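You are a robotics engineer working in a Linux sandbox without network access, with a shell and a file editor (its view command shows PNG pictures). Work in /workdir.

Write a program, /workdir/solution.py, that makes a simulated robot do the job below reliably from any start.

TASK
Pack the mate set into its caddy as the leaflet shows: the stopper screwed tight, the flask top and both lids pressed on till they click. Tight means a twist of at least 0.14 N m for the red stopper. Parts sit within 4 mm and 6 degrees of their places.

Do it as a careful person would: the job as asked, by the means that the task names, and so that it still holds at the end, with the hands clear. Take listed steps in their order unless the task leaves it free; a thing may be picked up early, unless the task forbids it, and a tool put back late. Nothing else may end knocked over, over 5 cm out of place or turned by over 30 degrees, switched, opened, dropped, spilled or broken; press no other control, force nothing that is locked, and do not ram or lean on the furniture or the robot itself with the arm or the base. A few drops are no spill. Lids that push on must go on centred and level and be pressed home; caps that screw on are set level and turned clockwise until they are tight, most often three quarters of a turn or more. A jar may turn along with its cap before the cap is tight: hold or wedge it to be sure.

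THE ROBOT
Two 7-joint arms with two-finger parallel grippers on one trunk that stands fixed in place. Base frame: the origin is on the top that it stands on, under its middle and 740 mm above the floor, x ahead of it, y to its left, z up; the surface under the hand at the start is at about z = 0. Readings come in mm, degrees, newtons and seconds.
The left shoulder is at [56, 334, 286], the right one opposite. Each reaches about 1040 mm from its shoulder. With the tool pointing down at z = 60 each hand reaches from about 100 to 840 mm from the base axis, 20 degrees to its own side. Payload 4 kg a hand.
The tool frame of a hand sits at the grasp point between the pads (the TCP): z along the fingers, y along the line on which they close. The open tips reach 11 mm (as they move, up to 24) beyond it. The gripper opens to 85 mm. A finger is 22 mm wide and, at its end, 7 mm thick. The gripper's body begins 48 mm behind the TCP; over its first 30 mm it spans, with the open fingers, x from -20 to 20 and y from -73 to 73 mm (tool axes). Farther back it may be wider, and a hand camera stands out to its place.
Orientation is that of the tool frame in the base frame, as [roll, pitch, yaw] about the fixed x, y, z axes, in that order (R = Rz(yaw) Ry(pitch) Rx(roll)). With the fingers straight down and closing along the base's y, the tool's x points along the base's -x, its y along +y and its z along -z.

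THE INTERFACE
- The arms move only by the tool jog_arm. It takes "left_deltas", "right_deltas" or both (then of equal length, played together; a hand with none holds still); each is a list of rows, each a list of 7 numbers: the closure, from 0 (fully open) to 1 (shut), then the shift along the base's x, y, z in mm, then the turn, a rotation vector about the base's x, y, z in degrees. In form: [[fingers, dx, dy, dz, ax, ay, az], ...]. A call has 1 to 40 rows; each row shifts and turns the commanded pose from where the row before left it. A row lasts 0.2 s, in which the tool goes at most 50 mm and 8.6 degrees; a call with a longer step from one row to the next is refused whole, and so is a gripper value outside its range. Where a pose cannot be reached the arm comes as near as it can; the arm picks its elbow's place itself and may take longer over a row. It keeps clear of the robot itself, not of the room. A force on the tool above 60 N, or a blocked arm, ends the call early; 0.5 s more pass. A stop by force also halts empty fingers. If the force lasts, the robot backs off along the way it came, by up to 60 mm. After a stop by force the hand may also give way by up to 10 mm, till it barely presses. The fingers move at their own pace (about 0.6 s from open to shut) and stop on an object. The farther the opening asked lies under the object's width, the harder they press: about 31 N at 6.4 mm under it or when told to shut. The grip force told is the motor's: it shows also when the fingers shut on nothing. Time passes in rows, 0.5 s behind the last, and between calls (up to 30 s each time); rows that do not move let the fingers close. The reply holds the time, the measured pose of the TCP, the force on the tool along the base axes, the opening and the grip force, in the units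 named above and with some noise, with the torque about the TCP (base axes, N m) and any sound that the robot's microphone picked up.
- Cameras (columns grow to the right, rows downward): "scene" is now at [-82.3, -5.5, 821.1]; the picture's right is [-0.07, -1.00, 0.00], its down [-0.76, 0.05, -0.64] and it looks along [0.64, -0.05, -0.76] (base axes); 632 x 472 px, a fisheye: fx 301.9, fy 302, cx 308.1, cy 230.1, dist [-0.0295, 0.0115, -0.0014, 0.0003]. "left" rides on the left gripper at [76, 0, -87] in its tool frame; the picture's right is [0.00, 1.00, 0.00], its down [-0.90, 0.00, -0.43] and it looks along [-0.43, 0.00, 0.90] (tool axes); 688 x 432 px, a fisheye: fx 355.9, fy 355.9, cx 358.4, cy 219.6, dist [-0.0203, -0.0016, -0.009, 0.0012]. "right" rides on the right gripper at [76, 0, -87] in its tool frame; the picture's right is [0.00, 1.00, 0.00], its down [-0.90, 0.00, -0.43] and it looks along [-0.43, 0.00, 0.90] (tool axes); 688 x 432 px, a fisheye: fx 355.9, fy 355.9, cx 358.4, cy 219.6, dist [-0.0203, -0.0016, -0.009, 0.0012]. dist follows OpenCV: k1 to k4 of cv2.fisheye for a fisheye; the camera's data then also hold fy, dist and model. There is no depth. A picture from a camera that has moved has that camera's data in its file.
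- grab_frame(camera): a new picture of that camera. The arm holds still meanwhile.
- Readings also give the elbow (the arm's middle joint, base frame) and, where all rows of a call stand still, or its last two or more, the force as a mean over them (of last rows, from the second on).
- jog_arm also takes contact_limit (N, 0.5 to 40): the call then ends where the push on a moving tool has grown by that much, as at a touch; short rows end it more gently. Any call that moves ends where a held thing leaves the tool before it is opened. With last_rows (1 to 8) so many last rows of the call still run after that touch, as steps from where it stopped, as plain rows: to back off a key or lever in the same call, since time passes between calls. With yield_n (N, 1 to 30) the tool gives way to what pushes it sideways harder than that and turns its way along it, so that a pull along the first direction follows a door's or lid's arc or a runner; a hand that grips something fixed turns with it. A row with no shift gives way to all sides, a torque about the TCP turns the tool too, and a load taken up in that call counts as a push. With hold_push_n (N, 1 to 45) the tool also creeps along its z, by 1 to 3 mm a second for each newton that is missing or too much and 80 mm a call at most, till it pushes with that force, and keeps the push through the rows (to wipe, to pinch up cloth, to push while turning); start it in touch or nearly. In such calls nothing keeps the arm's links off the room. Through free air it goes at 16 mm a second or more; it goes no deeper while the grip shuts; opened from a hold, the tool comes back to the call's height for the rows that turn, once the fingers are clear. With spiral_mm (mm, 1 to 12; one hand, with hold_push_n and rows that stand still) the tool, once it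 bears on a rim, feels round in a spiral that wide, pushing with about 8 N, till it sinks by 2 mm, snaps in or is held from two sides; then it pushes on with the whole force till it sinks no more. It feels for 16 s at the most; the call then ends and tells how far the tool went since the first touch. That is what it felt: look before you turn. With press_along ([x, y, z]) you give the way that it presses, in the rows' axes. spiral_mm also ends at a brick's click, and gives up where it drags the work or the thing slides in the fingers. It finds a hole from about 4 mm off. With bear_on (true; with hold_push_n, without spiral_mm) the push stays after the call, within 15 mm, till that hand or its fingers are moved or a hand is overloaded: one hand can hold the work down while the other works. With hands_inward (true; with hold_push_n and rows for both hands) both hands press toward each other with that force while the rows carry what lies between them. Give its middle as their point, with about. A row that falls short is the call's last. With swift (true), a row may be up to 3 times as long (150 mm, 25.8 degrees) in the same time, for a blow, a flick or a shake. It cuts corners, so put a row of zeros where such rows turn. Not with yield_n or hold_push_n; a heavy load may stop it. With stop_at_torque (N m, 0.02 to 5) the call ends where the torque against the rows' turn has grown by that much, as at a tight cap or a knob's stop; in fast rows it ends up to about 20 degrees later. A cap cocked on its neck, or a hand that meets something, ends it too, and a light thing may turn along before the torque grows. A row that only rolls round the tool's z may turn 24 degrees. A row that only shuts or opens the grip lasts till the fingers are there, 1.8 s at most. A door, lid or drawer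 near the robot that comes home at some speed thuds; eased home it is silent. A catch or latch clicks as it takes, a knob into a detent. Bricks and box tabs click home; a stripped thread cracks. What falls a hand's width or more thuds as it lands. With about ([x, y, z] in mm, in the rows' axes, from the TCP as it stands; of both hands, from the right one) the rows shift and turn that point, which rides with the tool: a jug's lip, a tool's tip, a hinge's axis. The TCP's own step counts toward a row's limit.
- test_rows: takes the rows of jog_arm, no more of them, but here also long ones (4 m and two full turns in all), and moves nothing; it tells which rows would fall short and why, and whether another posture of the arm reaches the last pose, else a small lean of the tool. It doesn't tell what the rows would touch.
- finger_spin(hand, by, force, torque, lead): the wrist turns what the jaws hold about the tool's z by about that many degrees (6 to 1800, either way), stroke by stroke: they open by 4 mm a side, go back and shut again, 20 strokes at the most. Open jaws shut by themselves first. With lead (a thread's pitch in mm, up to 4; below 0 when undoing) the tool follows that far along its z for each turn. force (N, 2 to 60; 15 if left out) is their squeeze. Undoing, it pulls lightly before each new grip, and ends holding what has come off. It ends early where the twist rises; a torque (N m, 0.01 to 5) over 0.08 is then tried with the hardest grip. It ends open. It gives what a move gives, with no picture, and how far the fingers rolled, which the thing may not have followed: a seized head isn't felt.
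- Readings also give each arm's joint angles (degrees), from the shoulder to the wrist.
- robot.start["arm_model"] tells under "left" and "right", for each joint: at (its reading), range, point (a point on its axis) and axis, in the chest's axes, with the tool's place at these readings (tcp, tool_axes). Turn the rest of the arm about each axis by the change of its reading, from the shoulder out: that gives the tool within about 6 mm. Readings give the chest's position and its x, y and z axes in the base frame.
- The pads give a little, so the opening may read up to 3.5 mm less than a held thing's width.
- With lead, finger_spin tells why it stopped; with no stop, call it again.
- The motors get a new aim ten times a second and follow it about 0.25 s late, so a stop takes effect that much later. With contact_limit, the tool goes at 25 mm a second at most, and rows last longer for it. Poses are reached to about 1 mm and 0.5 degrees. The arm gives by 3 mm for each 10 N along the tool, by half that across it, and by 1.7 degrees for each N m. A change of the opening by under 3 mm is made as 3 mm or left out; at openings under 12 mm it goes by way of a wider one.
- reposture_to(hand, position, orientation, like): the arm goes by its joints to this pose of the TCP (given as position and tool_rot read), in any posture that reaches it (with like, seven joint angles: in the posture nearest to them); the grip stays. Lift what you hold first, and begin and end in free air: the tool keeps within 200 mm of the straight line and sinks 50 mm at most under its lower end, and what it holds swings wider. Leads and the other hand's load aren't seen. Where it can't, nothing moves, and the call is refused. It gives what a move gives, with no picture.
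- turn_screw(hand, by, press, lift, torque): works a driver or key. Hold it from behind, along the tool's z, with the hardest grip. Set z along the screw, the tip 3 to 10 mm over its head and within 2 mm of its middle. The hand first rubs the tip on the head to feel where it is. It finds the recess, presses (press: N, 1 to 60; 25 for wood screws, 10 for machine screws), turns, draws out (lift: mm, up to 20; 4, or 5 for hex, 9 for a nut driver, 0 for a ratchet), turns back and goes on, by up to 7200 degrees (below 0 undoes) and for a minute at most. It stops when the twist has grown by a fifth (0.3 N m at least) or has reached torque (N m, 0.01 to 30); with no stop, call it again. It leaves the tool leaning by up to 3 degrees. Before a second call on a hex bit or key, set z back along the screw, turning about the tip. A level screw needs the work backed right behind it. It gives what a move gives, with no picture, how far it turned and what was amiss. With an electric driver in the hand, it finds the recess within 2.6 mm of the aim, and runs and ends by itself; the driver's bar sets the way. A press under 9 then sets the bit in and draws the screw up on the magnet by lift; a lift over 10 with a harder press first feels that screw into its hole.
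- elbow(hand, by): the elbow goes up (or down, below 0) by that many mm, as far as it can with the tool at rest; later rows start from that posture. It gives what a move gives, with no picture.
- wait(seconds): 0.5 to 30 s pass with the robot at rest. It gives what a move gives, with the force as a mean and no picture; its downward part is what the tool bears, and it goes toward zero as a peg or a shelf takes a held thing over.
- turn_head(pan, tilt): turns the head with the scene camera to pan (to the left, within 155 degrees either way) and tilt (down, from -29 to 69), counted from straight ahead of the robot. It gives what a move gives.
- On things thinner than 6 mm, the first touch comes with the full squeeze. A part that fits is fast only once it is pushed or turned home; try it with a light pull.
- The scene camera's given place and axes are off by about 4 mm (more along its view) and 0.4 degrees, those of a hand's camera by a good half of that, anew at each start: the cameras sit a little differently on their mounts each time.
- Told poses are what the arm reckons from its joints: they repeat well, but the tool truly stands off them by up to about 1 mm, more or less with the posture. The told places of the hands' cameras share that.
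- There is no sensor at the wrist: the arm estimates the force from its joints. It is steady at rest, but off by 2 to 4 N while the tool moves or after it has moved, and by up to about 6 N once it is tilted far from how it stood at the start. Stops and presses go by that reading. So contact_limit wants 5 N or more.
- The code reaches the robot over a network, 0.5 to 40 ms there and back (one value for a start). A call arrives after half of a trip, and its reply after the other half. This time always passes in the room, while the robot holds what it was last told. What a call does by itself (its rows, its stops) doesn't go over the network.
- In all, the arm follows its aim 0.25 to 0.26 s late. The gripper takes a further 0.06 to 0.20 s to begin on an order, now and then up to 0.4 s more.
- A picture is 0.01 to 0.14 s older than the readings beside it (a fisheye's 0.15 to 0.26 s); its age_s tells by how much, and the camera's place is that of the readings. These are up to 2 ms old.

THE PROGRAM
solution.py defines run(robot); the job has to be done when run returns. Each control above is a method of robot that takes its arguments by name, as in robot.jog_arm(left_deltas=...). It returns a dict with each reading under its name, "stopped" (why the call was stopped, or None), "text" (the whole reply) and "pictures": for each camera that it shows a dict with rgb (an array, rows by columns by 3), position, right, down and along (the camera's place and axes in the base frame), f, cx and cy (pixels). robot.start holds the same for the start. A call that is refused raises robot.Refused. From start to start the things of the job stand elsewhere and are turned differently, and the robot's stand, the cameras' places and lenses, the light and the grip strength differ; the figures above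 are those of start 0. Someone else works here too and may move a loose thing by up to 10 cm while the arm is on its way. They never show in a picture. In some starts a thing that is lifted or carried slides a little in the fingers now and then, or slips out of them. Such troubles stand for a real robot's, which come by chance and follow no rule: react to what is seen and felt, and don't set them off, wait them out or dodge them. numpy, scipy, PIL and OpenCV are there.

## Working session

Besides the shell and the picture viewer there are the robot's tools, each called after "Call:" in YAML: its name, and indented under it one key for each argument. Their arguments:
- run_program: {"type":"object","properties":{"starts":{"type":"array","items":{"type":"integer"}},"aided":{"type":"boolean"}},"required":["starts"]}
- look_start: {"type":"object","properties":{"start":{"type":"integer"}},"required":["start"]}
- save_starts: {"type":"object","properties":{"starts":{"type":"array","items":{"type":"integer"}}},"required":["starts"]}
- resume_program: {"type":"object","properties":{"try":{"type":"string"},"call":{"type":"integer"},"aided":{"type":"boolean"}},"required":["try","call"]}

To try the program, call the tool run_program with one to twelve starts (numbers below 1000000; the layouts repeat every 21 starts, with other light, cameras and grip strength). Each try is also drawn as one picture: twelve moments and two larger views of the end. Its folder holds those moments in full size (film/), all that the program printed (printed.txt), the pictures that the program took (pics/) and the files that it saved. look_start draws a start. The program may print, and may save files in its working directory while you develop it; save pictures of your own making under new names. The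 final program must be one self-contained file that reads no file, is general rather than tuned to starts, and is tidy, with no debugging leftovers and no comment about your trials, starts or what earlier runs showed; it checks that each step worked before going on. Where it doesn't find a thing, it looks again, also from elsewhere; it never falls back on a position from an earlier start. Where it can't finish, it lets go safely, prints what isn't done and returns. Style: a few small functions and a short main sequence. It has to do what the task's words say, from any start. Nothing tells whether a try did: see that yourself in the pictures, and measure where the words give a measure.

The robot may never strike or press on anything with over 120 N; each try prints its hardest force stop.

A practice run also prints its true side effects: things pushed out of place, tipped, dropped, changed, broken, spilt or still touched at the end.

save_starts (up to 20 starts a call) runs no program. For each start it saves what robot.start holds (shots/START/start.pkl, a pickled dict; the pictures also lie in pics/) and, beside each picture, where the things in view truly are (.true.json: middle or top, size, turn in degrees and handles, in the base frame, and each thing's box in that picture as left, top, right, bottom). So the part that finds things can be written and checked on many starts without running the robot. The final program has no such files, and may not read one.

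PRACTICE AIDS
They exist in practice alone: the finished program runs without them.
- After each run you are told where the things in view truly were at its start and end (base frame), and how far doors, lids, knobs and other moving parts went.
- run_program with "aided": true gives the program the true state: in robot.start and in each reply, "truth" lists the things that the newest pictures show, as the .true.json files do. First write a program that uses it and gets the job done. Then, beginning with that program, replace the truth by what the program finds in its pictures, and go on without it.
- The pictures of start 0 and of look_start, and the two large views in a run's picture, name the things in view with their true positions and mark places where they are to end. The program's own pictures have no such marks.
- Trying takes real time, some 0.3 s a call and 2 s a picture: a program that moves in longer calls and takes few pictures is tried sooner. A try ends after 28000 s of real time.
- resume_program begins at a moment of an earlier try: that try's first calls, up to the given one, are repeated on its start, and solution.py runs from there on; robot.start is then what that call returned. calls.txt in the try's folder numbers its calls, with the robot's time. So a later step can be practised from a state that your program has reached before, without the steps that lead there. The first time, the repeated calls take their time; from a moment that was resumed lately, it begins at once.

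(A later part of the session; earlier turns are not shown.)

```bash
cd /workdir && ls && wc -l src/*.py && cat build.sh
```

```text
__pycache__
bench.py
build.sh
data
devwrap.py
dropwrap.py
ds.py
ed.py
ev.sh
ev2.sh
fake.py
keep
keep.sh
lg.sh
lib.py
mkreplay.py
mont.py
old
par.sh
pics
runs
shots
sim.py
solution.py
src
start0
t_100.py
t_103.py
t_103b.py
t_103c.py
t_116.py
t_135.py
t_135b.py
t_a.py
t_again.py
t_b.py
t_b2.py
t_b3.py
t_band.py
t_c2.py
t_c3.py
t_cloth.py
t_col.py
t_cup.py
t_d2.py
t_dbg.py
t_drops.py
t_far.py
t_far2.py
t_fit.py
t_grip0.py
t_grip1.py
t_grip2.py
t_id.py
t_id2.py
t_id3.py
t_lean.py
t_lid.py
t_mc.py
t_mc2.py
t_mg.py
t_mkworld.py
t_moved.py
t_opt.py
t_plan.py
t_prof.py
t_prof2.py
t_r2.py
t_route.py
t_show.py
t_slide.py
t_slide2.py
t_snap.py
t_straw.py
t_straw2.py
t_straw3.py
t_straw4.py
t_straw5.py
t_surv.py
t_surv2.py
t_tab.py
t_thin.py
t_v.py
t_v2.py
t_wb.py
truthtab.py
v
x_brush.py
  105 src/a_geom.py
   91 src/b_arm.py
  284 src/d_parts.py
  165 src/e_vision.py
  139 src/f_search.py
  252 src/g_motion.py
  290 src/h_cell.py
  208 src/i_plan.py
  350 src/j_steps.py
 1884 total
#!/bin/bash
# build.sh [final|drop]: solution.py from src (with the logging wrapper unless final)
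cd /workdir; cat src/*.py > solution.py; [ "$1" = final ] || cat devwrap.py >> solution.py; [ "$1" = drop ] && cat dropwrap.py >> solution.py; python3 -m py_compile solution.py && wc -l solution.py
```

```bash
cd /workdir && cat src/a_*.py src/b_*.py src/d_*.py
```

```text
from collections import Counter, namedtuple
from contextlib import suppress
from functools import cached_property
from itertools import combinations, product

import cv2
import numpy as np
from scipy.sparse.csgraph import dijkstra
from scipy.spatial import cKDTree
from scipy.spatial.transform import Rotation

UP = np.array([0.0, 0.0, 1.0])


# ---------------------------------------------------------------- geometry (mm, degrees, 4 x 4 poses)

def norm(v):
    return np.linalg.norm(v, axis=-1)


def unit(v):
    return v / np.maximum(norm(v), 1e-9)[..., None]


def angle(a, b):
    return np.degrees(np.arccos(np.clip((unit(a) * unit(b)).sum(-1), -1, 1)))


def pose(position=(0, 0, 0), axes=np.eye(3)):
    position = np.asarray(position, float)
    out = np.zeros(np.broadcast_shapes(position.shape[:-1], axes.shape[:-2]) + (4, 4))
    out[..., :3, :3], out[..., :3, 3], out[..., 3, 3] = axes, position, 1
    return out


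def turn(axis, degrees):
    """Poses that turn about the x, y or z axis (0, 1, 2)."""
    a, i, j = np.radians(degrees), (axis + 1) % 3, (axis + 2) % 3
    out = np.zeros(np.shape(a) + (4, 4)) + np.eye(4)
    out[..., i, i] = out[..., j, j] = np.cos(a)
    out[..., j, i], out[..., i, j] = np.sin(a), -np.sin(a)
    return out


def upright(position, axis=UP):
    """The pose at a position whose z lies along an axis, by the shortest turn."""
    axis = unit(np.asarray(axis, float))
    heading = np.degrees(np.arctan2(axis[..., 1], axis[..., 0]))
    return pose(position) @ turn(2, heading) @ turn(1, angle(axis, UP)) @ turn(2, -heading)


def apply(poses, points):
    return np.asarray(points, float) @ np.swapaxes(poses[..., :3, :3], -1, -2) + poses[..., None, :3, 3]


def shifted(poses, by):
    return pose(by) @ poses


def about(pivot, motion):
    """The same motion, with its turn made about a point."""
    return pose(pivot) @ motion @ pose(-pivot)


def step_between(a, b):
    """The shift and the rotation vector that lead from one pose to another."""
    return np.r_[b[:3, 3] - a[:3, 3], Rotation.from_matrix(b[:3, :3] @ a[:3, :3].T).as_rotvec(degrees=True)]


def grid(*ranges):
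    return [a.ravel() for a in np.meshgrid(*ranges, indexing="ij")]


class Solid:
    """A box (three half sizes) or a cylinder (radius, half height) around a pose."""

    def __init__(self, place, half, margin=0.0):
        self.place, self.half, self.margin = place, np.array(half, float), margin

    def distance(self, points):
        local = np.abs((points - self.place[:3, 3]) @ self.place[:3, :3])
        sides = [local[..., 0], local[..., 1]] if len(self.half) == 3 else [np.hypot(local[..., 0], local[..., 1])]
        gaps = [side - half for side, half in zip(sides + [local[..., 2]], self.half)]
        outside = np.sqrt(sum(np.maximum(gap, 0) ** 2 for gap in gaps))
        return outside + np.minimum(np.maximum.reduce(gaps), 0) - self.margin


def rod(a, b, radius, margin=0.0):
    a, b = np.asarray(a, float), np.asarray(b, float)
    return Solid(upright((a + b) / 2, b - a), (radius, norm(b - a) / 2), margin)


def clearance(centres, radii, solids, table=0.0):
    """The least gap between each set of balls and the solids or the table; exact up to 60 mm."""
    flat = centres.reshape(-1, 3)
    gaps, squares, widest = flat[:, 2] - table, (flat * flat).sum(1), np.max(radii)
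    for solid in solids:
        middle = solid.place[:3, 3]
        near = squares - flat @ (2 * middle) < (norm(solid.half) + solid.margin + widest + 60) ** 2 - middle @ middle
        gaps[near] = np.minimum(gaps[near], solid.distance(flat[near]))
    return (gaps.reshape(centres.shape[:-1]) - radii).min(-1)


def shortfall(have, want):
    return np.maximum(0, want - have)


# ---------------------------------------------------------------- the arm's shape and reach

OPEN = 85.0
CAMERA = pose((76, 0, -87), np.array([[0, 1, 0], [-0.9026, 0, -0.4305], [-0.4305, 0, 0.9026]]).T)
TWISTS = np.array([0.0, -25, 25, -50, 50, -80, 80])


def tip_reach(width):
    """How far the finger tips stand beyond the TCP at an opening."""
    return np.sqrt(57.15 ** 2 - (width / 2 - 5) ** 2) - 32.1


def hand_balls(width):
    """Balls (x, y, z, radius in the tool frame) that fill the gripper and its camera."""
    y, z = width / 2, tip_reach(width)
    knuckle = np.array([55 + 8 * min(1, width / 40), -63 - width * 0.28])
    half = [(x, y + 3.5, z - back, 3.5) for x in (-8, 0, 8) for back in (3, 10, 18, 26, 34)]
    half += [(x, y + 8, z - back, 5) for x in (-3, 3) for back in (11, 20, 30)]
    half += [(x, y + out, z - back, 8) for x in (-7, 7) for out, back in ((8, 44), (23, 50))]
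    half += [(x, *(knuckle * t + (1 - t) * np.array([y + 24, z - 50])), 9) for x in (-6, 6) for t in (0.35, 0.7, 1)]
    half += [(x, 8 + y / 2, -60, 11) for x in (-9, 9)] + [(0, 24, -82, 21), (0, 45, -82, 14)]
    half += [(-44, 9, -94, 15), (-44, 9, -112, 15), (80, 8, -100, 19), (62, 30, -152, 20)]
    middle = [(-8, 0, -60, 12), (8, 0, -60, 12), (0, 0, -118, 38), (0, 0, -145, 42)]
    middle += [(50, 0, -113, 12), (62, 0, -152, 20)]
    return np.array(half + [(x, -y, z, r) for x, y, z, r in half] + middle)


def wrap(degrees):
    return (degrees + 180) % 360 - 180


class Linkage:
    """An arm whose joints, when all read zero, turn about z, y, z, y, z, y and z."""

    def __init__(self, start, side):
        model, chest = start["arm_model"][side], pose(start["chest position"], np.array(start["chest axes"]).T)
        self.low, self.high = np.array(model["range"]).T
        points, axes, back = [], [], chest
        for point, axis, reading in zip(model["point"], unit(np.array(model["axis"])), model["at"]):
            points.append(apply(back, [point])[0])
            axes.append(back[:3, :3] @ axis)
            undo = Rotation.from_rotvec(-reading * axis, degrees=True).as_matrix()
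            back = back @ pose(point, undo) @ pose(-np.array(point))
        tool = back @ pose(model["tcp"], np.array(model["tool_axes"]).T)
        self.signs = np.sign(np.sum(axes, 1))
        self.shoulder = np.r_[points[0][:2], points[1][2]]
        self.links = np.diff([self.shoulder, points[2], points[3], points[5]], axis=0)
        self.tool = pose(tool[:3, 3] - points[5], np.round(tool[:3, :3]))

    def frames(self, joints):
        """The elbow's and the wrist's place and the tool's pose."""
        a = np.moveaxis(joints * self.signs, -1, 0)
        upper = pose(self.shoulder) @ turn(2, a[0]) @ turn(1, a[1]) @ pose(self.links[0]) @ turn(2, a[2])
        elbow = upper @ pose(self.links[1])
        wrist = elbow @ turn(1, a[3]) @ pose(self.links[2])
        return elbow[..., :3, 3], wrist[..., :3, 3], wrist @ turn(2, a[4]) @ turn(1, a[5]) @ turn(2, a[6]) @ self.tool

    def solve(self, tools, twist):
        """Joint angles for tool poses, given joint 3 and with joint 6 above zero; NaN where there are none."""
        hand = tools @ np.linalg.inv(self.tool)
        goal, (first, second, third) = hand[..., :3, 3] - self.shoulder, self.links
        roll = turn(2, twist * self.signs[2])
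        upper = first @ roll[..., :3, :3] + second
        with np.errstate(invalid="ignore"):
            span = (norm(goal) ** 2 - norm(upper) ** 2 - third @ third) / 2 - upper[..., 1] * third[1]
            a4 = np.degrees(np.arctan2(upper[..., 0], upper[..., 2])
                            + np.arccos(span / third[2] / norm(upper[..., ::2])))
            arm = pose(first) @ roll @ pose(second) @ turn(1, a4) @ pose(third)
            tip = arm[..., :3, 3]
            a2 = np.degrees(np.arctan2(-tip[..., 0], tip[..., 2]) + np.arccos(goal[..., 2] / norm(tip[..., ::2])))
        arm = turn(1, a2) @ arm
        a1 = np.degrees(np.arctan2(goal[..., 1], goal[..., 0]) - np.arctan2(arm[..., 1, 3], arm[..., 0, 3]))
        rest = np.swapaxes((turn(2, a1) @ arm)[..., :3, :3], -1, -2) @ hand[..., :3, :3]
        a5 = np.degrees(np.arctan2(rest[..., 1, 2], rest[..., 0, 2]))
        a6 = np.degrees(np.arccos(np.clip(rest[..., 2, 2], -1, 1)))
        a7 = np.degrees(np.arctan2(rest[..., 2, 1], -rest[..., 2, 0]))
        return wrap(np.stack(np.broadcast_arrays(a1, a2, twist * self.signs[2], a4, a5, a6, a7), -1) * self.signs)

    def slack(self, joints):
        """Degrees left to the nearest joint limit; below zero where a posture can't be had."""
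        return np.nan_to_num(np.minimum(joints - self.low, self.high - joints).min(-1), nan=-1.0)

    def limb_balls(self, joints):
        elbow, wrist, tool = self.frames(joints)
        flange = tool[..., :3, 3] - 185 * tool[..., :3, 2]
        spans = [(self.shoulder, elbow, 8), (elbow, wrist, 7), (wrist, flange, 4)]
        centres = [a + (b - a) * step / n for a, b, n in spans for step in range(1, n + 1)]
        radii = np.array([54] * 6 + [62, 68, 58] + [48] * 4 + [50, 56, 52, 46, 44, 44], float)
        return np.stack(centres, -2), radii, tool


# ---------------------------------------------------------------- the things

PAINTS = {  # hue and saturation, each from and to
    "red": (-20, 11, 0.42, 1), "brown": (13, 27, 0.42, 0.85), "orange": (23, 34, 0.57, 1), "gold": (32, 47, 0.68, 1),
    "green": (64, 135, 0.39, 1), "blue": (170, 235, 0.17, 1), "table": (62, 130, 0.12, 0.3),
    "white": (-60, 55, 0, 0.22), "steel": (-60, 55, 0, 0.33)}
TABLE_COLOUR = np.array([0.935, 1, 0.79])
BOARD = 8.0


def layer(paint):
    """The number of a paint's layer in a view's maps."""
    return 8 + list(PAINTS).index(paint)


def circle(radius, spacing=2.5):
    """Points on a circle round the z axis, and their tangents."""
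    a = np.linspace(0, 2 * np.pi, max(8, int(2 * np.pi * radius / spacing)), endpoint=False)
    return radius * np.c_[np.cos(a), np.sin(a), 0 * a], np.c_[-np.sin(a), np.cos(a), 0 * a]


def polyline(corners, spacing):
    """Points along a line through corners, and their tangents."""
    corners = np.array(corners, float)
    sides = [np.linspace(a, b, int(norm(b - a) / spacing))[1:-1] for a, b in zip(corners, corners[1:])]
    return np.vstack(sides), unit(np.vstack([np.gradient(side, axis=0) for side in sides]))


def joined(pieces):
    return tuple(np.concatenate(column) for column in zip(*pieces))


def evenly(count, *columns):
    """So many rows of the columns, spread evenly."""
    return [column[np.linspace(0, len(column) - 1, count).round().astype(int)] for column in columns]


class Thing:
    """Something on the table. Its key is a point within its main paint; a plain one shows no other paint."""

    place, lost, missed, packed, hunches = None, False, (), False, np.zeros((0, 4, 4))
    plain, thin, guesses = False, False, 5000

    @property
    def middle(self):
        return apply(self.place, [UP * self.height / 2])[0]

    def stances(self):
        """The ways in which it may rest, by the height of its key."""
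        return [turn(2, np.arange(0, 360, 10))]

    def patterns(self, eyes):
        """For each eye: a turn that faces it, edge points, their tangents, painted spots, their paints,
        and spots beside it."""
        edges, paints = evenly(150, *self.outline(None)), np.full(len(self.spots), layer(self.paint))
        return np.eye(4), *(column[None] for column in (*edges, self.spots, paints, self.beside))

    def likelihood(self, places, under):
        """How likely it is to rest in each of these places (0 to 1), with things up to so high under it."""
        return 1.0

    def hull(self):
        return apply(self.place, self.outline(None)[0])


class Caddy(Thing):
    HALF = np.array([148.0, 55.0, 23.0])
    POCKETS = {"flask": (-108, 8, 29.9), "green tin": (-36, 12, 26.9), "white tin": (30, 16, 22.8),
               "gourd": (102, 6, 34.2), "straw": (-2, -38, 6.8), "brush": (58, -38, 5.3)}
    name, paint, height, radius, key, plain = "caddy", "brown", 46.0, 55.0, UP * 46, True
    spots = np.stack(grid(np.linspace(-140, 140, 9), (-47, 0, 47), [46.0]), -1)
    beside = np.stack(grid((-175, 175), (-40, 0, 40), [23.0]), -1)

    def solids(self):
        return [Solid(self.place @ pose(UP * self.HALF[2]), self.HALF)]

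    def hull(self):
        return np.r_[super().hull(), super().hull() * (1, 1, 0)]

    def outline(self, eye):
        pieces = [polyline(self.HALF * [(-1, -1, 0), (1, -1, 0), (1, 1, 0), (-1, 1, 0), (-1, -1, 0)], 4)]
        pieces += [(circle(r)[0] + (x, y, 0), circle(r)[1]) for x, y, r in self.POCKETS.values()]
        points, tangents = joined(pieces)
        return points + UP * self.height, tangents


class Cloth(Thing):
    """A heap of cloth, known by the cells of the floor plan that it covers low down and high up."""

    name, paint, plain = "cloth", "blue", True

    def __init__(self, low=(), high=()):
        self.low, self.boxes, self.place = low, [], pose() if len(low) > 100 else None
        for cells, top, fringe in ((low, 45, 8), (high, 115, 28)):
            if len(cells) > 100:
                middle, size, heading = cv2.minAreaRect(np.float32(cells[:, :2]))
                self.boxes.append(Solid(pose((*middle, 0)) @ turn(2, heading), (*(np.array(size) / 2 - fringe), top)))

    def solids(self):
        return self.boxes

    def hull(self):
        return np.r_[self.low, self.low + UP * 40]


class Leaflet(Thing):
    """A board that leans back over its foot plate."""

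    FACE = pose((0, -20, 132)) @ turn(0, 60)
    name, paint, height, radius, key, guesses = "leaflet", "white", 265.0, 100.0, np.array([0, 15.0, 195]), 16000
    spots = np.r_[apply(FACE, np.stack(grid(np.linspace(-200, 200, 7), (-40, 20, 80, 140), [0.0]), -1)),
                  np.stack(grid(np.linspace(-195, 195, 5), [80], [2.0]), -1)]
    beside = np.stack(grid((-170, -60, 60, 170), [-125], [0.0]), -1)

    def solids(self):
        return [Solid(self.place @ self.FACE, (210, 153, 3), 3), Solid(self.place, (210, 96, 4), 3),
                Solid(self.place @ pose((0, 30, 50)), (135, 60, 50)),
                Solid(self.place @ pose((0, 40, 110)), (135, 35, 60))]

    def outline(self, eye):
        foot, top, back = ([(x, y, z) for x in (-210, 210)] for y, z in ((-96, 2), (56, 264), (96, 2)))
        return polyline([foot[0], foot[1], top[1], top[0], foot[0], back[0], back[1], foot[1]], 6)


class Part(Thing):
    """A round part, all told as (radius, height) from its foot: its profile, the circles that show on it and
    circles on which its paints lie, the main paint first. Its bands are the heights between which it may be held."""

    fallen, tips, overturning = 90, (), 0.85

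    def __init__(self, name, key, bands, profile, rings, coats):
        self.name, self.key, self.bands, self.profile = name, UP * key, bands, np.array(profile, float)
        self.radius, self.height = self.profile.max(0)
        self.rings, self.coats, self.paint, self.thin = rings, coats, next(iter(coats)), bool(self.radius < 10)
        eyes = apply(pose(UP * self.height / 2) @ turn(1, np.arange(5, 180, 10)), [UP * 400])[:, 0]
        looks = [evenly(48, *self.outline(eye)) + evenly(12, *self.painted(eye)) + evenly(10, self.around(eye))
                 for eye in eyes]
        self.templates = [np.array(column) for column in zip(*looks)]

    def radius_at(self, z):
        return np.interp(z, self.profile[:, 1], self.profile[:, 0], left=0, right=0)

    def solids(self, place=None):
        place = self.place if place is None else place
        radii, heights = self.profile.T
        wide = radii > 0.86 * self.radius
        spans = [(self.radius, heights[wide].min(), heights[wide].max()), (radii[~wide].max(initial=0), 0, self.height)]
        return [Solid(place @ pose(UP * (low + high) / 2), (r, (high - low) / 2)) for r, low, high in spans if r]

    def balls(self, place):
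        heights = np.linspace(2, self.height - 2, 2 + int(self.height / 16))
        rims = [circle(max(r - 2, 0.1), 12)[0] + UP * z for z, r in zip(heights, self.radius_at(heights))]
        return np.c_[apply(place, np.vstack(rims)), np.full(sum(map(len, rims)), 2.0)]

    def gap(self, points):
        """How far points in its own frame lie outside it."""
        corners = np.r_[[(0, 0)], self.profile, [(0, self.height)]]
        skin = np.vstack([np.linspace(a, b, 2 + int(norm(b - a))) for a, b in zip(corners, corners[1:])])
        flat = np.stack([norm(points[..., :2]), points[..., 2]], -1)
        return cKDTree(skin).query(flat)[0] * np.sign(flat[..., 0] - self.radius_at(flat[..., 1]) + 1e-6)

    def shows(self, points, eye):
        rays = points[:, None] + unit(eye - points)[:, None] * (1.5 * 1.3 ** np.arange(18))[:, None]
        return (norm(rays[..., :2]) >= self.radius_at(rays[..., 2]) - 0.3).all(1)

    def outline(self, eye):
        """The edge points that an eye sees, with their tangents; all in the part's own frame."""
        pieces = [(circle(r)[0] + UP * z, circle(r)[1]) for r, z in self.rings]
        radii, heights = self.profile.T
        slopes = np.diff(radii) / np.diff(heights)
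        grazed = np.arccos(np.clip((radii[:-1] + slopes * (eye[2] - heights[:-1])) / max(norm(eye[:2]), 1e-6), -1, 1))
        for k, a in enumerate(grazed):
            corner = np.array([*self.profile[k], a])
            spans = [(corner, np.array([*self.profile[k + 1], a]))] if 0 < a < np.pi and abs(slopes[k]) < 2 else []
            if k and tuple(self.profile[k]) not in self.rings and abs(slopes[k - 1:k + 1]).max() < 2:
                spans.append((corner, np.array([*self.profile[k], grazed[k - 1]])))
            for start, end in spans:
                count = int(round(norm((end - start) * (1, 1, radii[k])) / 2.2))
                shares = (np.arange(count)[:, None] + [[[0.5]], [[0.51]]]) / max(count, 1)
                r, z, off = (start + (end - start) * shares).T
                for a in np.arctan2(eye[1], eye[0]) + np.array([off, -off]):
                    points = np.stack([r * np.cos(a), r * np.sin(a), z], -1)
                    pieces.append((points[:, 0], unit(points[:, 1] - points[:, 0])))
        points, tangents = joined(pieces)
        return points[self.shows(points, eye)], tangents[self.shows(points, eye)]

    def painted(self, eye):
        """The painted spots that face an eye, and their paints."""
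        rings = [(circle(r, 6)[0] + UP * z, paint) for paint, coat in self.coats.items() for r, z in coat]
        spots, paints = joined((ring, np.full(len(ring), layer(paint))) for ring, paint in rings)
        wall = norm(spots[:, :2]) > self.radius_at(spots[:, 2]) - 0.5
        rank = self.shows(spots, eye) * 1 + (~wall | (angle(spots * (1, 1, 0), eye) < 62))
        return spots[rank == rank.max()], paints[rank == rank.max()]

    def around(self, eye):
        """Spots that an eye sees just beside the main paint."""
        ring = circle(self.radius + 7, 3)[0] + self.key
        sights = ring[:, None] + unit(eye - ring)[:, None] * np.arange(-150, 150, 2)[:, None]
        return ring[np.min([solid.distance(sights) for solid in self.solids(np.eye(4))], (0, 2)) > 4]

    def patterns(self, eyes):
        bins = np.minimum(angle(eyes - UP * self.height / 2, UP) // 10, 17).astype(int)
        return turn(2, np.degrees(np.arctan2(eyes[:, 1], eyes[:, 0]))), *(column[bins] for column in self.templates)

    def hull(self):
        return self.balls(self.place)[:, :3]

    def lowest(self, places):
        slants = np.stack([-norm(places[..., :2, 2]), places[..., 2, 2]], -1)
        return places[..., 2, 3] + (slants @ self.profile.T).min(-1)

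    def likelihood(self, places, under):
        afloat = np.maximum(np.abs(self.lowest(places) - under / 2) - under / 2 - 1, 0)
        tilts, odds = ((4, 12), (1, 0.8)) if self.thin else ((22, 35, 60, 105, 120), (1, 0.9, 1, 1, self.overturning))
        return np.interp(angle(places[..., :3, 2], UP), tilts, odds) / (1 + (afloat / 6) ** 2)

    def stances(self):
        headings = turn(2, np.arange(0, 360, 20 if self.height < 120 else 12))
        ways = [turn(1, [0]), headings @ turn(1, self.fallen)] + ([turn(1, [180])] if self.height < 60 else [])
        return [shifted(way, UP * (BOARD / 2 - self.lowest(way[0]))) for way in ways]

    def askew(self, seat):
        """Poses in which it may get stuck at a seat."""
        shifts, axes = np.random.default_rng(0).normal(0, 1, (2, 4000, 3))
        return seat @ upright(UP * (self.height / 2 + 10) + 8 * shifts, UP + axes) @ pose(-UP * self.height / 2)


class Lid(Part):
    """A lid with a knob. Once fallen over it leans on the knob; from the tilts in tips it falls back upright."""

    fallen, tips, wall = 144, (35, 55), 3.0

    def __init__(self, paint, r):
        super().__init__(f"{paint} lid", 12, [(14, 26.5), (0, 13.75)],
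                         [(r, 0), (r, 13.75), (8, 13.85), (8, 26), (6.7, 28)],
                         [(r, 0), (r - self.wall, 0), (r, 13.75), (6.7, 28)],
                         {paint: [(r - 7, 13.9), (r, 7), (r - 12, 0)], "brown": [(2, 28)]})


class Cup(Part):
    """The flask top. Once overturned it shows the floor of its hollow."""

    BORE, DEPTH, overturning = 25.3, 46.5, 1.0

    def __init__(self):
        super().__init__("flask top", 53, [(12, 49.5)], [(29, 0), (29, 49.75), (26, 53)],
                         [(29, 0), (29, 49.75), (26, 53), (self.BORE, 0), (self.BORE, self.DEPTH)],
                         {"steel": [(29, 45), (19, 53), (8, 53), (27, 0), (15, self.DEPTH)]})

    def shows(self, points, eye):
        at_mouth = points + (eye - points) * points[:, 2:] / (points[:, 2:] - min(eye[2], -1e-3))
        within = np.maximum(norm(points[:, :2]), norm(at_mouth[:, :2])) < self.BORE + 0.01
        return super().shows(points, eye) | (within & (points[:, 2] <= self.DEPTH) & (eye[2] < 0))


def make_parts():
    return [
        Lid("green", 27), Lid("white", 23), Cup(),
        Part("flask", 75, [(40, 140)],
             [(27, 0), (29, 2), (29, 140), (25, 140.1), (25, 146.75), (19, 149), (19, 165)],
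             [(27, 0), (29, 140), (25, 146.75), (19, 165), (14.75, 165)],
             {"blue": [(29, z) for z in (12, 70, 128)], "white": [(19, 157)]}),
        Part("stopper", 21, [(13.6, 29)],
             [(12, 0), (14, 2), (14, 13.5), (17.7, 13.6), (17.7, 29)], [(12, 0), (17.7, 13.6), (17.7, 29)],
             {"red": [(17.7, 21), (11, 29)], "white": [(7, 0)]}),
        Part("green tin", 45, [(30, 89.5)],
             [(25.25, 0), (26, 2.75), (26, 89.5), (23.5, 89.6), (23.5, 100)],
             [(25.25, 0), (26, 89.5), (23.5, 100)], {"green": [(26, z) for z in (12, 45, 78)]}),
        Part("white tin", 37, [(25, 74)],
             [(21, 0), (22, 2.5), (22, 74), (19.5, 74.1), (19.5, 85)], [(21, 0), (22, 74), (19, 85)],
             {"white": [(22, 12), (22, 38), (22, 64), (10, 85)]}),
        Part("gourd", 30, [(64, 78), (21, 35)],
             [(20, 0), (28.5, 8), (32, 17), (33.3, 28), (31.8, 40), (30, 52), (27, 64.25), (26.5, 78)],
             [(20, 0), (27, 64.25), (26.5, 78), (21.75, 78)], {"brown": [(32, 17), (31.8, 40), (30, 52)]}),
        Part("straw", 123, [(114, 133)],
             [(6, 0), (6, 32.5), (3.5, 35.5), (3.5, 112), (5.7, 114), (5.7, 133), (3.5, 135), (3.5, 168)],
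             [(6, 0), (5.7, 114), (5.7, 133), (3.5, 168)],
             {"gold": [(0.1, z) for z in (117, 121, 125, 147, 154, 161)]}),
        Part("brush", 130, [(114, 147)],
             [(4.5, 0), (4.5, 49.5), (1.5, 49.6), (1.5, 108), (5.75, 114), (5.75, 147.5), (4.5, 150)],
             [(4.5, 49.5), (4.5, 150)], {"orange": [(5.75, z) for z in (118, 130, 143)]}),
    ]
```

```bash
cd /workdir && cat src/e_*.py src/f_*.py
```

```text
# ---------------------------------------------------------------- measuring by edges

def unblocked(local, balls):
    """Whether the sight from a camera to points passes some balls; all in the camera's frame."""
    balls = balls[balls[:, 2] > 0.3 * norm(balls[:, :3])]
    along = np.minimum(unit(local) @ balls[:, :3].T, norm(local)[..., None])
    return (norm(balls[:, :3]) ** 2 - along ** 2 > (balls[:, 3] + 2.5) ** 2).all(-1)


def softened(rgb):
    return cv2.GaussianBlur(cv2.cvtColor(rgb / np.float32(255), cv2.COLOR_RGB2Lab), (0, 0), 0.7)


class Balance:
    """Learns a camera's colour cast from the commonest colour on the table."""

    CASTS = np.stack(np.meshgrid(*[np.linspace(-0.3, 0.3, 61)] * 2, indexing="ij"), -1)
    ODDS = np.exp(-(CASTS @ (1, -1) / 0.24) ** 2 - (CASTS @ (1, 1) / 0.12) ** 2)

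    def __init__(self):
        self.counts = self.ODDS.copy()

    def gains(self, view, spots):
        """Takes in what a view shows at spots on the table, and gives the gains for red, green and blue."""
        spots = spots[view.sees(spots + UP * 3)]
        colours = view.sample(view.rgb, view.project(spots)) if len(spots) else np.zeros((0, 3))
        colours = colours[(colours.min(1) > 40) & (colours.max(1) < 250)] / TABLE_COLOUR
        self.counts += np.histogram2d(*np.log(colours[:, ::2] / colours[:, 1:2]).T, 61, [(-0.305, 0.305)] * 2)[0]
        red, blue = self.CASTS.reshape(-1, 2)[np.argmax(cv2.GaussianBlur(self.counts, (0, 0), 1.5) * self.ODDS)]
        return np.exp(np.float32([-red, 0, -blue]))


class View:
    """A fisheye picture, the poses of its camera and its hand, and the balls (x, y, z, radius) that block its sight."""

    def __init__(self, picture, place, balls, tool=None):
        self.place, self.tool, self.rgb, self.gains = place, tool, picture["rgb"], np.ones(3, np.float32)
        balls = np.c_[self.local(balls[:, :3]), balls[:, 3]]
        self.blockers = balls[balls[:, 2] > 0.3 * norm(balls[:, :3])]
        self.focal, self.centre = np.array([picture["f"], picture["fy"]]), np.array([picture["cx"], picture["cy"]])
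        self.bend = np.r_[picture["dist"][::-1], 1]
        self.grain = max(0.35, np.percentile(norm(np.diff(softened(self.rgb)[::3, 100:-100], axis=1)), 35))

    @cached_property
    def lab(self):
        return softened(self.rgb)

    def local(self, points):
        return (points - self.place[:3, 3]) @ self.place[:3, :3]

    def pixels(self, local):
        off = np.maximum(np.hypot(local[..., 0], local[..., 1]), 1e-6)
        theta = np.arctan2(off, local[..., 2])
        return self.centre + self.focal * local[..., :2] * (theta * np.polyval(self.bend, theta ** 2) / off)[..., None]

    def project(self, points):
        return self.pixels(self.local(points))

    def sees(self, points, solids=()):
        local = self.local(points)
        pixels, size = self.pixels(local), np.array(self.rgb.shape[1::-1])
        seen = (pixels > 4).all(-1) & (pixels < size - 5).all(-1) & (local[..., 2] > 0.56 * norm(local))
        rays = points[..., None, :] + unit(self.place[:3, 3] - points)[..., None, :] * np.arange(2.0, 300, 9)[:, None]
        return seen & unblocked(local, self.blockers) & (clearance(rays, 0, solids, table=-100) > 1.5)

    @cached_property
    def maps(self):
        """Layers from 0 to 255: edges in eight directions, then each paint."""
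        dx, dy = (cv2.Sobel(softened(self.rgb), -1, *way) / 4 for way in ((1, 0), (0, 1)))
        strong = np.maximum(np.sqrt((dx * dx + dy * dy).sum(-1)) / self.grain - 2, 0)
        normal = np.arctan2(2 * (dx * dy).sum(-1), (dx * dx - dy * dy).sum(-1))
        layers = []
        for a in np.arange(8, dtype=np.float32) * np.pi / 4:
            edge = cv2.dilate(strong / (strong + 10) * np.maximum(np.cos(normal - a), 0) ** 2, np.ones((3, 3)))
            layers.append(1.6 * cv2.GaussianBlur(edge, (0, 0), 1.2) - cv2.blur(edge, (21, 21)))
        colours = np.minimum(self.rgb * self.gains / self.gains.min() / 255, 1)
        hue, rich, _ = cv2.split(cv2.cvtColor(cv2.GaussianBlur(colours, (0, 0), 0.8), cv2.COLOR_RGB2HSV))
        for low, high, pale, deep in PAINTS.values():
            off_hue = np.radians(np.maximum(np.abs(wrap(hue - (low + high) / 2)) - (high - low) / 2, 0)) * rich
            layers.append(np.exp(-(off_hue ** 2 + (rich - np.clip(rich, pale, deep)) ** 2) / 0.045 ** 2))
            layers[-1][(pale == 0) & (self.rgb.max(-1) > 249) & (rich > 0.1)] *= 0.4
        return np.array([np.uint8(255 * np.clip(layer, 0, 1)) for layer in layers])

    def mask(self, things):
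        """Leaves the robot and these things out of a search, but not what may lie on a plain or packed one."""
        self.free = np.zeros(self.rgb.shape[:2], np.uint8)
        cv2.circle(self.free, self.centre.astype(int).tolist(), int(self.focal[0] * 0.96), 1, -1)
        for *centre, radius in self.blockers:
            size = self.focal[0] * np.arcsin(min(1, (radius + 2.5) / norm(centre)))
            cv2.circle(self.free, self.pixels(np.array(centre)).astype(int).tolist(), int(size), 0, -1)
        for thing in things:
            local, cover = self.local(thing.hull()), np.zeros_like(self.free)
            if (local[:, 2] > 0).sum() > 2:
                cv2.fillConvexPoly(cover, cv2.convexHull(self.pixels(local[local[:, 2] > 0]).astype(np.int32)), 1)
            if thing.plain or thing.packed:
                cover &= cv2.dilate(self.maps[layer(thing.paint)], np.ones((5, 5))) > 100
            self.free[cover > 0] = 0
        self.free[[0, -1]] = self.free[:, [0, -1]] = 0

    def look_up(self, layers, pixels):
        """What the maps hold at pixels (0 to 1), and whether the sight is free there."""
        columns, rows = np.moveaxis(np.clip(pixels + 0.5, 0, np.array(self.free.shape[::-1]) - 1).astype(int), -1, 0)
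        free = self.free[rows, columns]
        return self.maps[layers, rows, columns] * free / 255, free

    def sample(self, image, pixels):
        flat = pixels.reshape(len(pixels), -1, 2).astype(np.float32)
        found = cv2.remap(image, flat, None, cv2.INTER_LINEAR, borderMode=cv2.BORDER_REPLICATE)
        return found.reshape(pixels.shape[:-1] + image.shape[2:])

    def edges_across(self, pixels, normals, reach):
        """The offsets along each normal at which there is an edge, and how sure each is (0 to 1)."""
        steps = np.arange(-reach - 1, reach + 1.1, 0.5)
        lines = pixels[:, None, None] + normals[:, None, None] * steps[:, None, None]
        lines = lines + (normals[:, ::-1] * (1, -1))[:, None, None] * np.array([-1.3, 0, 1.3])[:, None]
        colours = self.sample(self.lab, lines).mean(2)
        slope = norm(colours[:, 2:] - colours[:, :-2]) / self.grain
        before, at, after = slope[:, :-2], slope[:, 1:-1], slope[:, 2:]
        peak = (at >= before) & (at > after)
        offsets = steps[2:-2] + 0.25 * np.where(peak, (before - after) / np.minimum(before - 2 * at + after, -1e-6), 0)
        strong = np.maximum(at - 1.2, 0)
        return offsets, peak * strong / (strong + 2.5)


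def nudge(amounts):
    """The pose for a small shift (mm) and turn (degrees)."""
    return pose(amounts[..., :3]) @ turn(0, amounts[..., 3]) @ turn(1, amounts[..., 4]) @ turn(2, amounts[..., 5])


def fit(thing, place, views, give, solids=(), frame=None, mount_give=0.0):
    """Moves a thing's outline onto the edges in the views.

    give: how far it may shift and turn along the axes of frame (else the base's, at its middle);
    mount_give: the same for the camera. Gives the pose, the share of the outline that is met in the worst view,
    and the camera's correction.
    """
    frame = pose(apply(place, [UP * thing.height / 2])[0]) if frame is None else frame
    scale, inner = np.r_[give, np.zeros(6) + mount_give], np.linalg.inv(frame) @ place
    state, probes = np.zeros(12), np.r_[np.zeros((1, 12)), np.eye(12) * 0.01]
    widest = max(1.3 * max(give[:3]) * view.focal[0] / norm(view.local(frame[:3, 3])) for view in views)
    for blur in np.geomspace(np.clip(widest, 6, 20), 0.65, 14):
        amounts = (state + probes) * scale
        places, mounts = frame @ nudge(amounts[:, :6]) @ inner, nudge(amounts[:, 6:])
        rows, misses, weights, shares = [np.eye(12)], [-state], [np.ones(12)], []
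        for view in views:
            to_camera = np.linalg.inv(view.place @ mounts) @ places
            points, tangents = thing.outline(np.linalg.inv(to_camera[0])[:3, 3])
            seen = view.sees(apply(places[0], points), solids)
            if seen.sum() < 20:
                continue
            pixels = view.pixels(apply(to_camera, points[seen]))
            along = view.pixels(apply(to_camera[0], (points + tangents)[seen])) - pixels[0]
            normals, length = unit(along[:, ::-1] * (1, -1)), np.minimum(norm(along), 1.0)
            offsets, sure = view.edges_across(pixels[0], normals, int(2.5 * blur + 1))
            pull = sure * np.exp(-0.5 * (offsets / blur) ** 2)
            pick = np.arange(len(pull)), pull.argmax(1)
            rows.append(((pixels[1:] - pixels[0]) * normals).sum(-1).T / 0.01)
            misses.append(offsets[pick])
            weights.append(pull[pick] * length / (2 * blur) ** 2)
            shares.append(np.average(np.minimum(2 * pull[pick], 1), weights=length))
        rows, misses, weights = np.vstack(rows), np.concatenate(misses), np.concatenate(weights)
        state += np.linalg.solve(rows.T * weights @ rows, rows.T @ (weights * misses))
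    return frame @ nudge(state[:6] * scale[:6]) @ inner, min(shares, default=0.0), nudge(state[6:] * scale[6:])


# ---------------------------------------------------------------- searching

PITCH, TABLE = 6.0, (670, 400, 400)
FLOOR_PLAN = np.stack(np.meshgrid(np.arange(-240, 1200, PITCH), np.arange(-1100, 1100, PITCH), [0.0]), -1)[:, :, 0]


def paint_plan(paint, region, heights, views):
    """For each cell in a region of the floor plan, the share of the views that show a paint so high over it."""
    points, plan = (FLOOR_PLAN + np.multiply.outer(heights, UP))[region], np.zeros(region.shape)
    total, count = 0.0, 0.4
    for view in views:
        share, free = view.look_up(layer(paint), view.project(points))
        weight = free * np.minimum(1, 500 / norm(view.local(points))) ** 2
        total, count = total + share * weight, count + weight
    plan[region] = total / count
    return plan


def cells_at(points):
    """The columns and rows of the floor plan under points."""
    cells = np.round((points - FLOOR_PLAN[0, 0])[..., :2] / PITCH).astype(np.int32)
    return np.clip(cells, 0, np.array(FLOOR_PLAN.shape[1::-1]) - 1)


def inset(cells):
    """How far each cell of the floor plan lies inside a patch of cells."""
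    return cv2.distanceTransform(np.uint8(cells), cv2.DIST_L2, 3).clip(0, 100) * PITCH


def relief(things):
    """For each cell of the floor plan, the top of what a part could rest on there."""
    tops = np.full(FLOOR_PLAN.shape[:2], BOARD)
    hulls = [thing.hull() for thing in things if thing.plain or thing.packed]
    for hull in sorted(hulls, key=lambda hull: hull[:, 2].max()):
        cv2.fillConvexPoly(tops, cv2.convexHull(cells_at(hull)), hull[:, 2].max())
    return tops


def find_cloth(region, views):
    """The cloth is the one blue patch that is over twice as wide as the flask."""
    for view in views:
        view.mask([])
    plans = [paint_plan("blue", region, height, views) for height in (10, 65)]
    low, high = (np.uint8(plan > 0.55 * cv2.blur(plans[0], (13, 13)).max()) for plan in plans)
    near = inset(inset(cv2.medianBlur(low, 3)) < 58) < 105
    return Cloth(FLOOR_PLAN[near & (low > 0)], FLOOR_PLAN[near & (high > 0)])


def find_table(view):
    """The table's top as a box: the one of its size that covers most of its paint."""
    view.mask([])
    plan = paint_plan("table", np.ones(FLOOR_PLAN.shape[:2], bool), 0, [view])[::2, ::2] > 0.15
    offsets = np.stack(np.meshgrid(*[np.arange(-66, 67) * 2 * PITCH] * 2, [0]), -1)[:, :, 0]
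    fits = []
    for heading in range(0, 180, 2):
        shape = Solid(turn(2, heading), TABLE).distance(offsets) < 0
        cover = cv2.filter2D(plan * 1.0, -1, shape / shape.sum(), borderType=cv2.BORDER_CONSTANT)
        fits.append((cover.max(), heading, FLOOR_PLAN[::2, ::2].reshape(-1, 3)[cover.argmax()]))
    _, heading, middle = max(fits)
    return Solid(pose(middle) @ turn(2, heading), TABLE)


def evidence(thing, places, views):
    """How well edges and paints bear out a thing at each of the places (0 to 1)."""
    total, count = np.zeros((2, len(places))), np.full(len(places), 0.5)
    keys = apply(places, [thing.key])[:, 0]
    for view in views:
        seen = view.look_up(0, view.project(keys))[1] | (not isinstance(thing, Part)) > 0
        if not seen.any():
            continue
        to_camera = np.linalg.inv(view.place) @ places[seen]
        facing, points, tangents, spots, paints, beside = thing.patterns(np.linalg.inv(to_camera)[:, :3, 3])
        pixels, ahead, spots, beside = (view.pixels(apply(to_camera @ facing, some))
                                        for some in (points, points + tangents, spots, beside))
        normals = np.arctan2(ahead[..., 0] - pixels[..., 0], pixels[..., 1] - ahead[..., 1])
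        looks = [view.look_up(np.round(normals * 8 / np.pi).astype(int) % 8, pixels), view.look_up(paints, spots),
                 view.look_up(layer(thing.paint), beside)]
        inside, outside = (found.sum(1) / (free.sum(1) + 0.5) for found, free in looks[1:])
        met, free = (some.reshape(len(some), 6, -1).sum(2) for some in looks[0])
        edges = (np.sqrt(met * free).sum(1) / (free.sum(1) + 0.5)) ** 2
        weight = (looks[0][1].mean(1) * np.minimum(1, 500 / norm(view.local(keys[seen])))) ** 2
        total[:, seen] += weight * np.array([edges, inside - 0.7 * outside])
        count[seen] += weight
    edges, paint = total / count
    return np.sqrt((edges + 0.05) * np.maximum(paint + 0.3, 0.01) / 1.365)


def distinct(thing, places, scores, count, apart):
    """The best of the places, leaving out those that are like a better one."""
    ends = apply(places, [thing.key, (0, 0, 0), UP * thing.height, (100 * (not isinstance(thing, Part)), 0, 0)])
    left, kept = scores + 1e-6, []
    while len(kept) < count and left.max() > 0:
        kept.append(left.argmax())
        left[norm(ends - ends[kept[-1]]).max(1) < apart] = 0
    return places[kept], scores[kept]


def score(thing, places, views, tops):
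    """The evidence for places, weighed by how likely it is that the thing rests there."""
    columns, rows = cells_at(apply(places, [UP * thing.height / 2])[:, 0]).T
    found = np.concatenate([evidence(thing, some, views) for some in np.array_split(places, 1 + len(places) // 1500)])
    return found * thing.likelihood(places, cv2.dilate(tops, np.ones((9, 9)))[rows, columns])


def painted_places(thing, views, region, tops):
    """Poses in which a thing would rest with its key where the views show its paint."""
    for stances in thing.stances():
        keys, stride = apply(stances, [thing.key])[:, 0], 1 + int(thing.radius / 40)
        in_hole = thing.thin and len(stances) == 1
        rise = (tops - BOARD) * (not in_hole)
        plan = paint_plan(thing.paint, region, keys[0, 2] + rise, views)
        plan = cv2.GaussianBlur(plan, (0, 0), thing.radius / PITCH / 2.5)[::stride, ::stride].ravel()
        cells = (FLOOR_PLAN + np.multiply.outer(rise, UP))[::stride, ::stride].reshape(-1, 3)
        best = np.argsort(-plan)[:min(thing.guesses // len(stances), 1500, 1 + (plan > 0.35 * plan.max()).sum())]
        yield shifted(stances, cells[best, None] - keys * (1, 1, 0)).reshape(-1, 4, 4)


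def search(thing, views, region, known):
    """The likeliest places of a thing over a region of the floor plan, with their scores, the best first."""
    dice, tops = np.random.default_rng(0), relief(known if isinstance(thing, Part) else [])
    known = [other for other in known if not thing.thin or other.thin or isinstance(other, Leaflet)]
    for view in views:
        view.mask(known)
    hunches = thing.hunches[region[tuple(cells_at(thing.hunches[:, :3, 3]).T[::-1])]]
    places = np.concatenate([*painted_places(thing, views, region, tops), hunches]
                            + [[thing.place]] * (thing.place is not None))
    for view in views if len(hunches) else ():
        view.mask([other for other in known if not isinstance(other, Caddy)])
    places, scores = distinct(thing, places, score(thing, places, views, tops), 24, max(10, thing.radius / 2))
    stir = np.array([3, 3, 2.5, *[min(6, 400 / thing.height)] * 3] if isinstance(thing, Part) else [8, 8, 0, 0, 0, 3])
    for size in (1.5, 1.5, 1, 1, 0.7, 0.7, 0.5, 0.3):
        stirs = nudge(dice.normal(0, size, (len(places), 14, 6)) * stir)
        tries = about(apply(places, [thing.key]), stirs) @ places[:, None]
        tries[:, 0] = places
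        scores = score(thing, tries.reshape(-1, 4, 4), views, tops).reshape(len(places), -1)
        places, scores = tries[np.arange(len(places)), scores.argmax(1)], scores.max(1)
    return distinct(thing, places, scores, 4, max(25, thing.radius))
```

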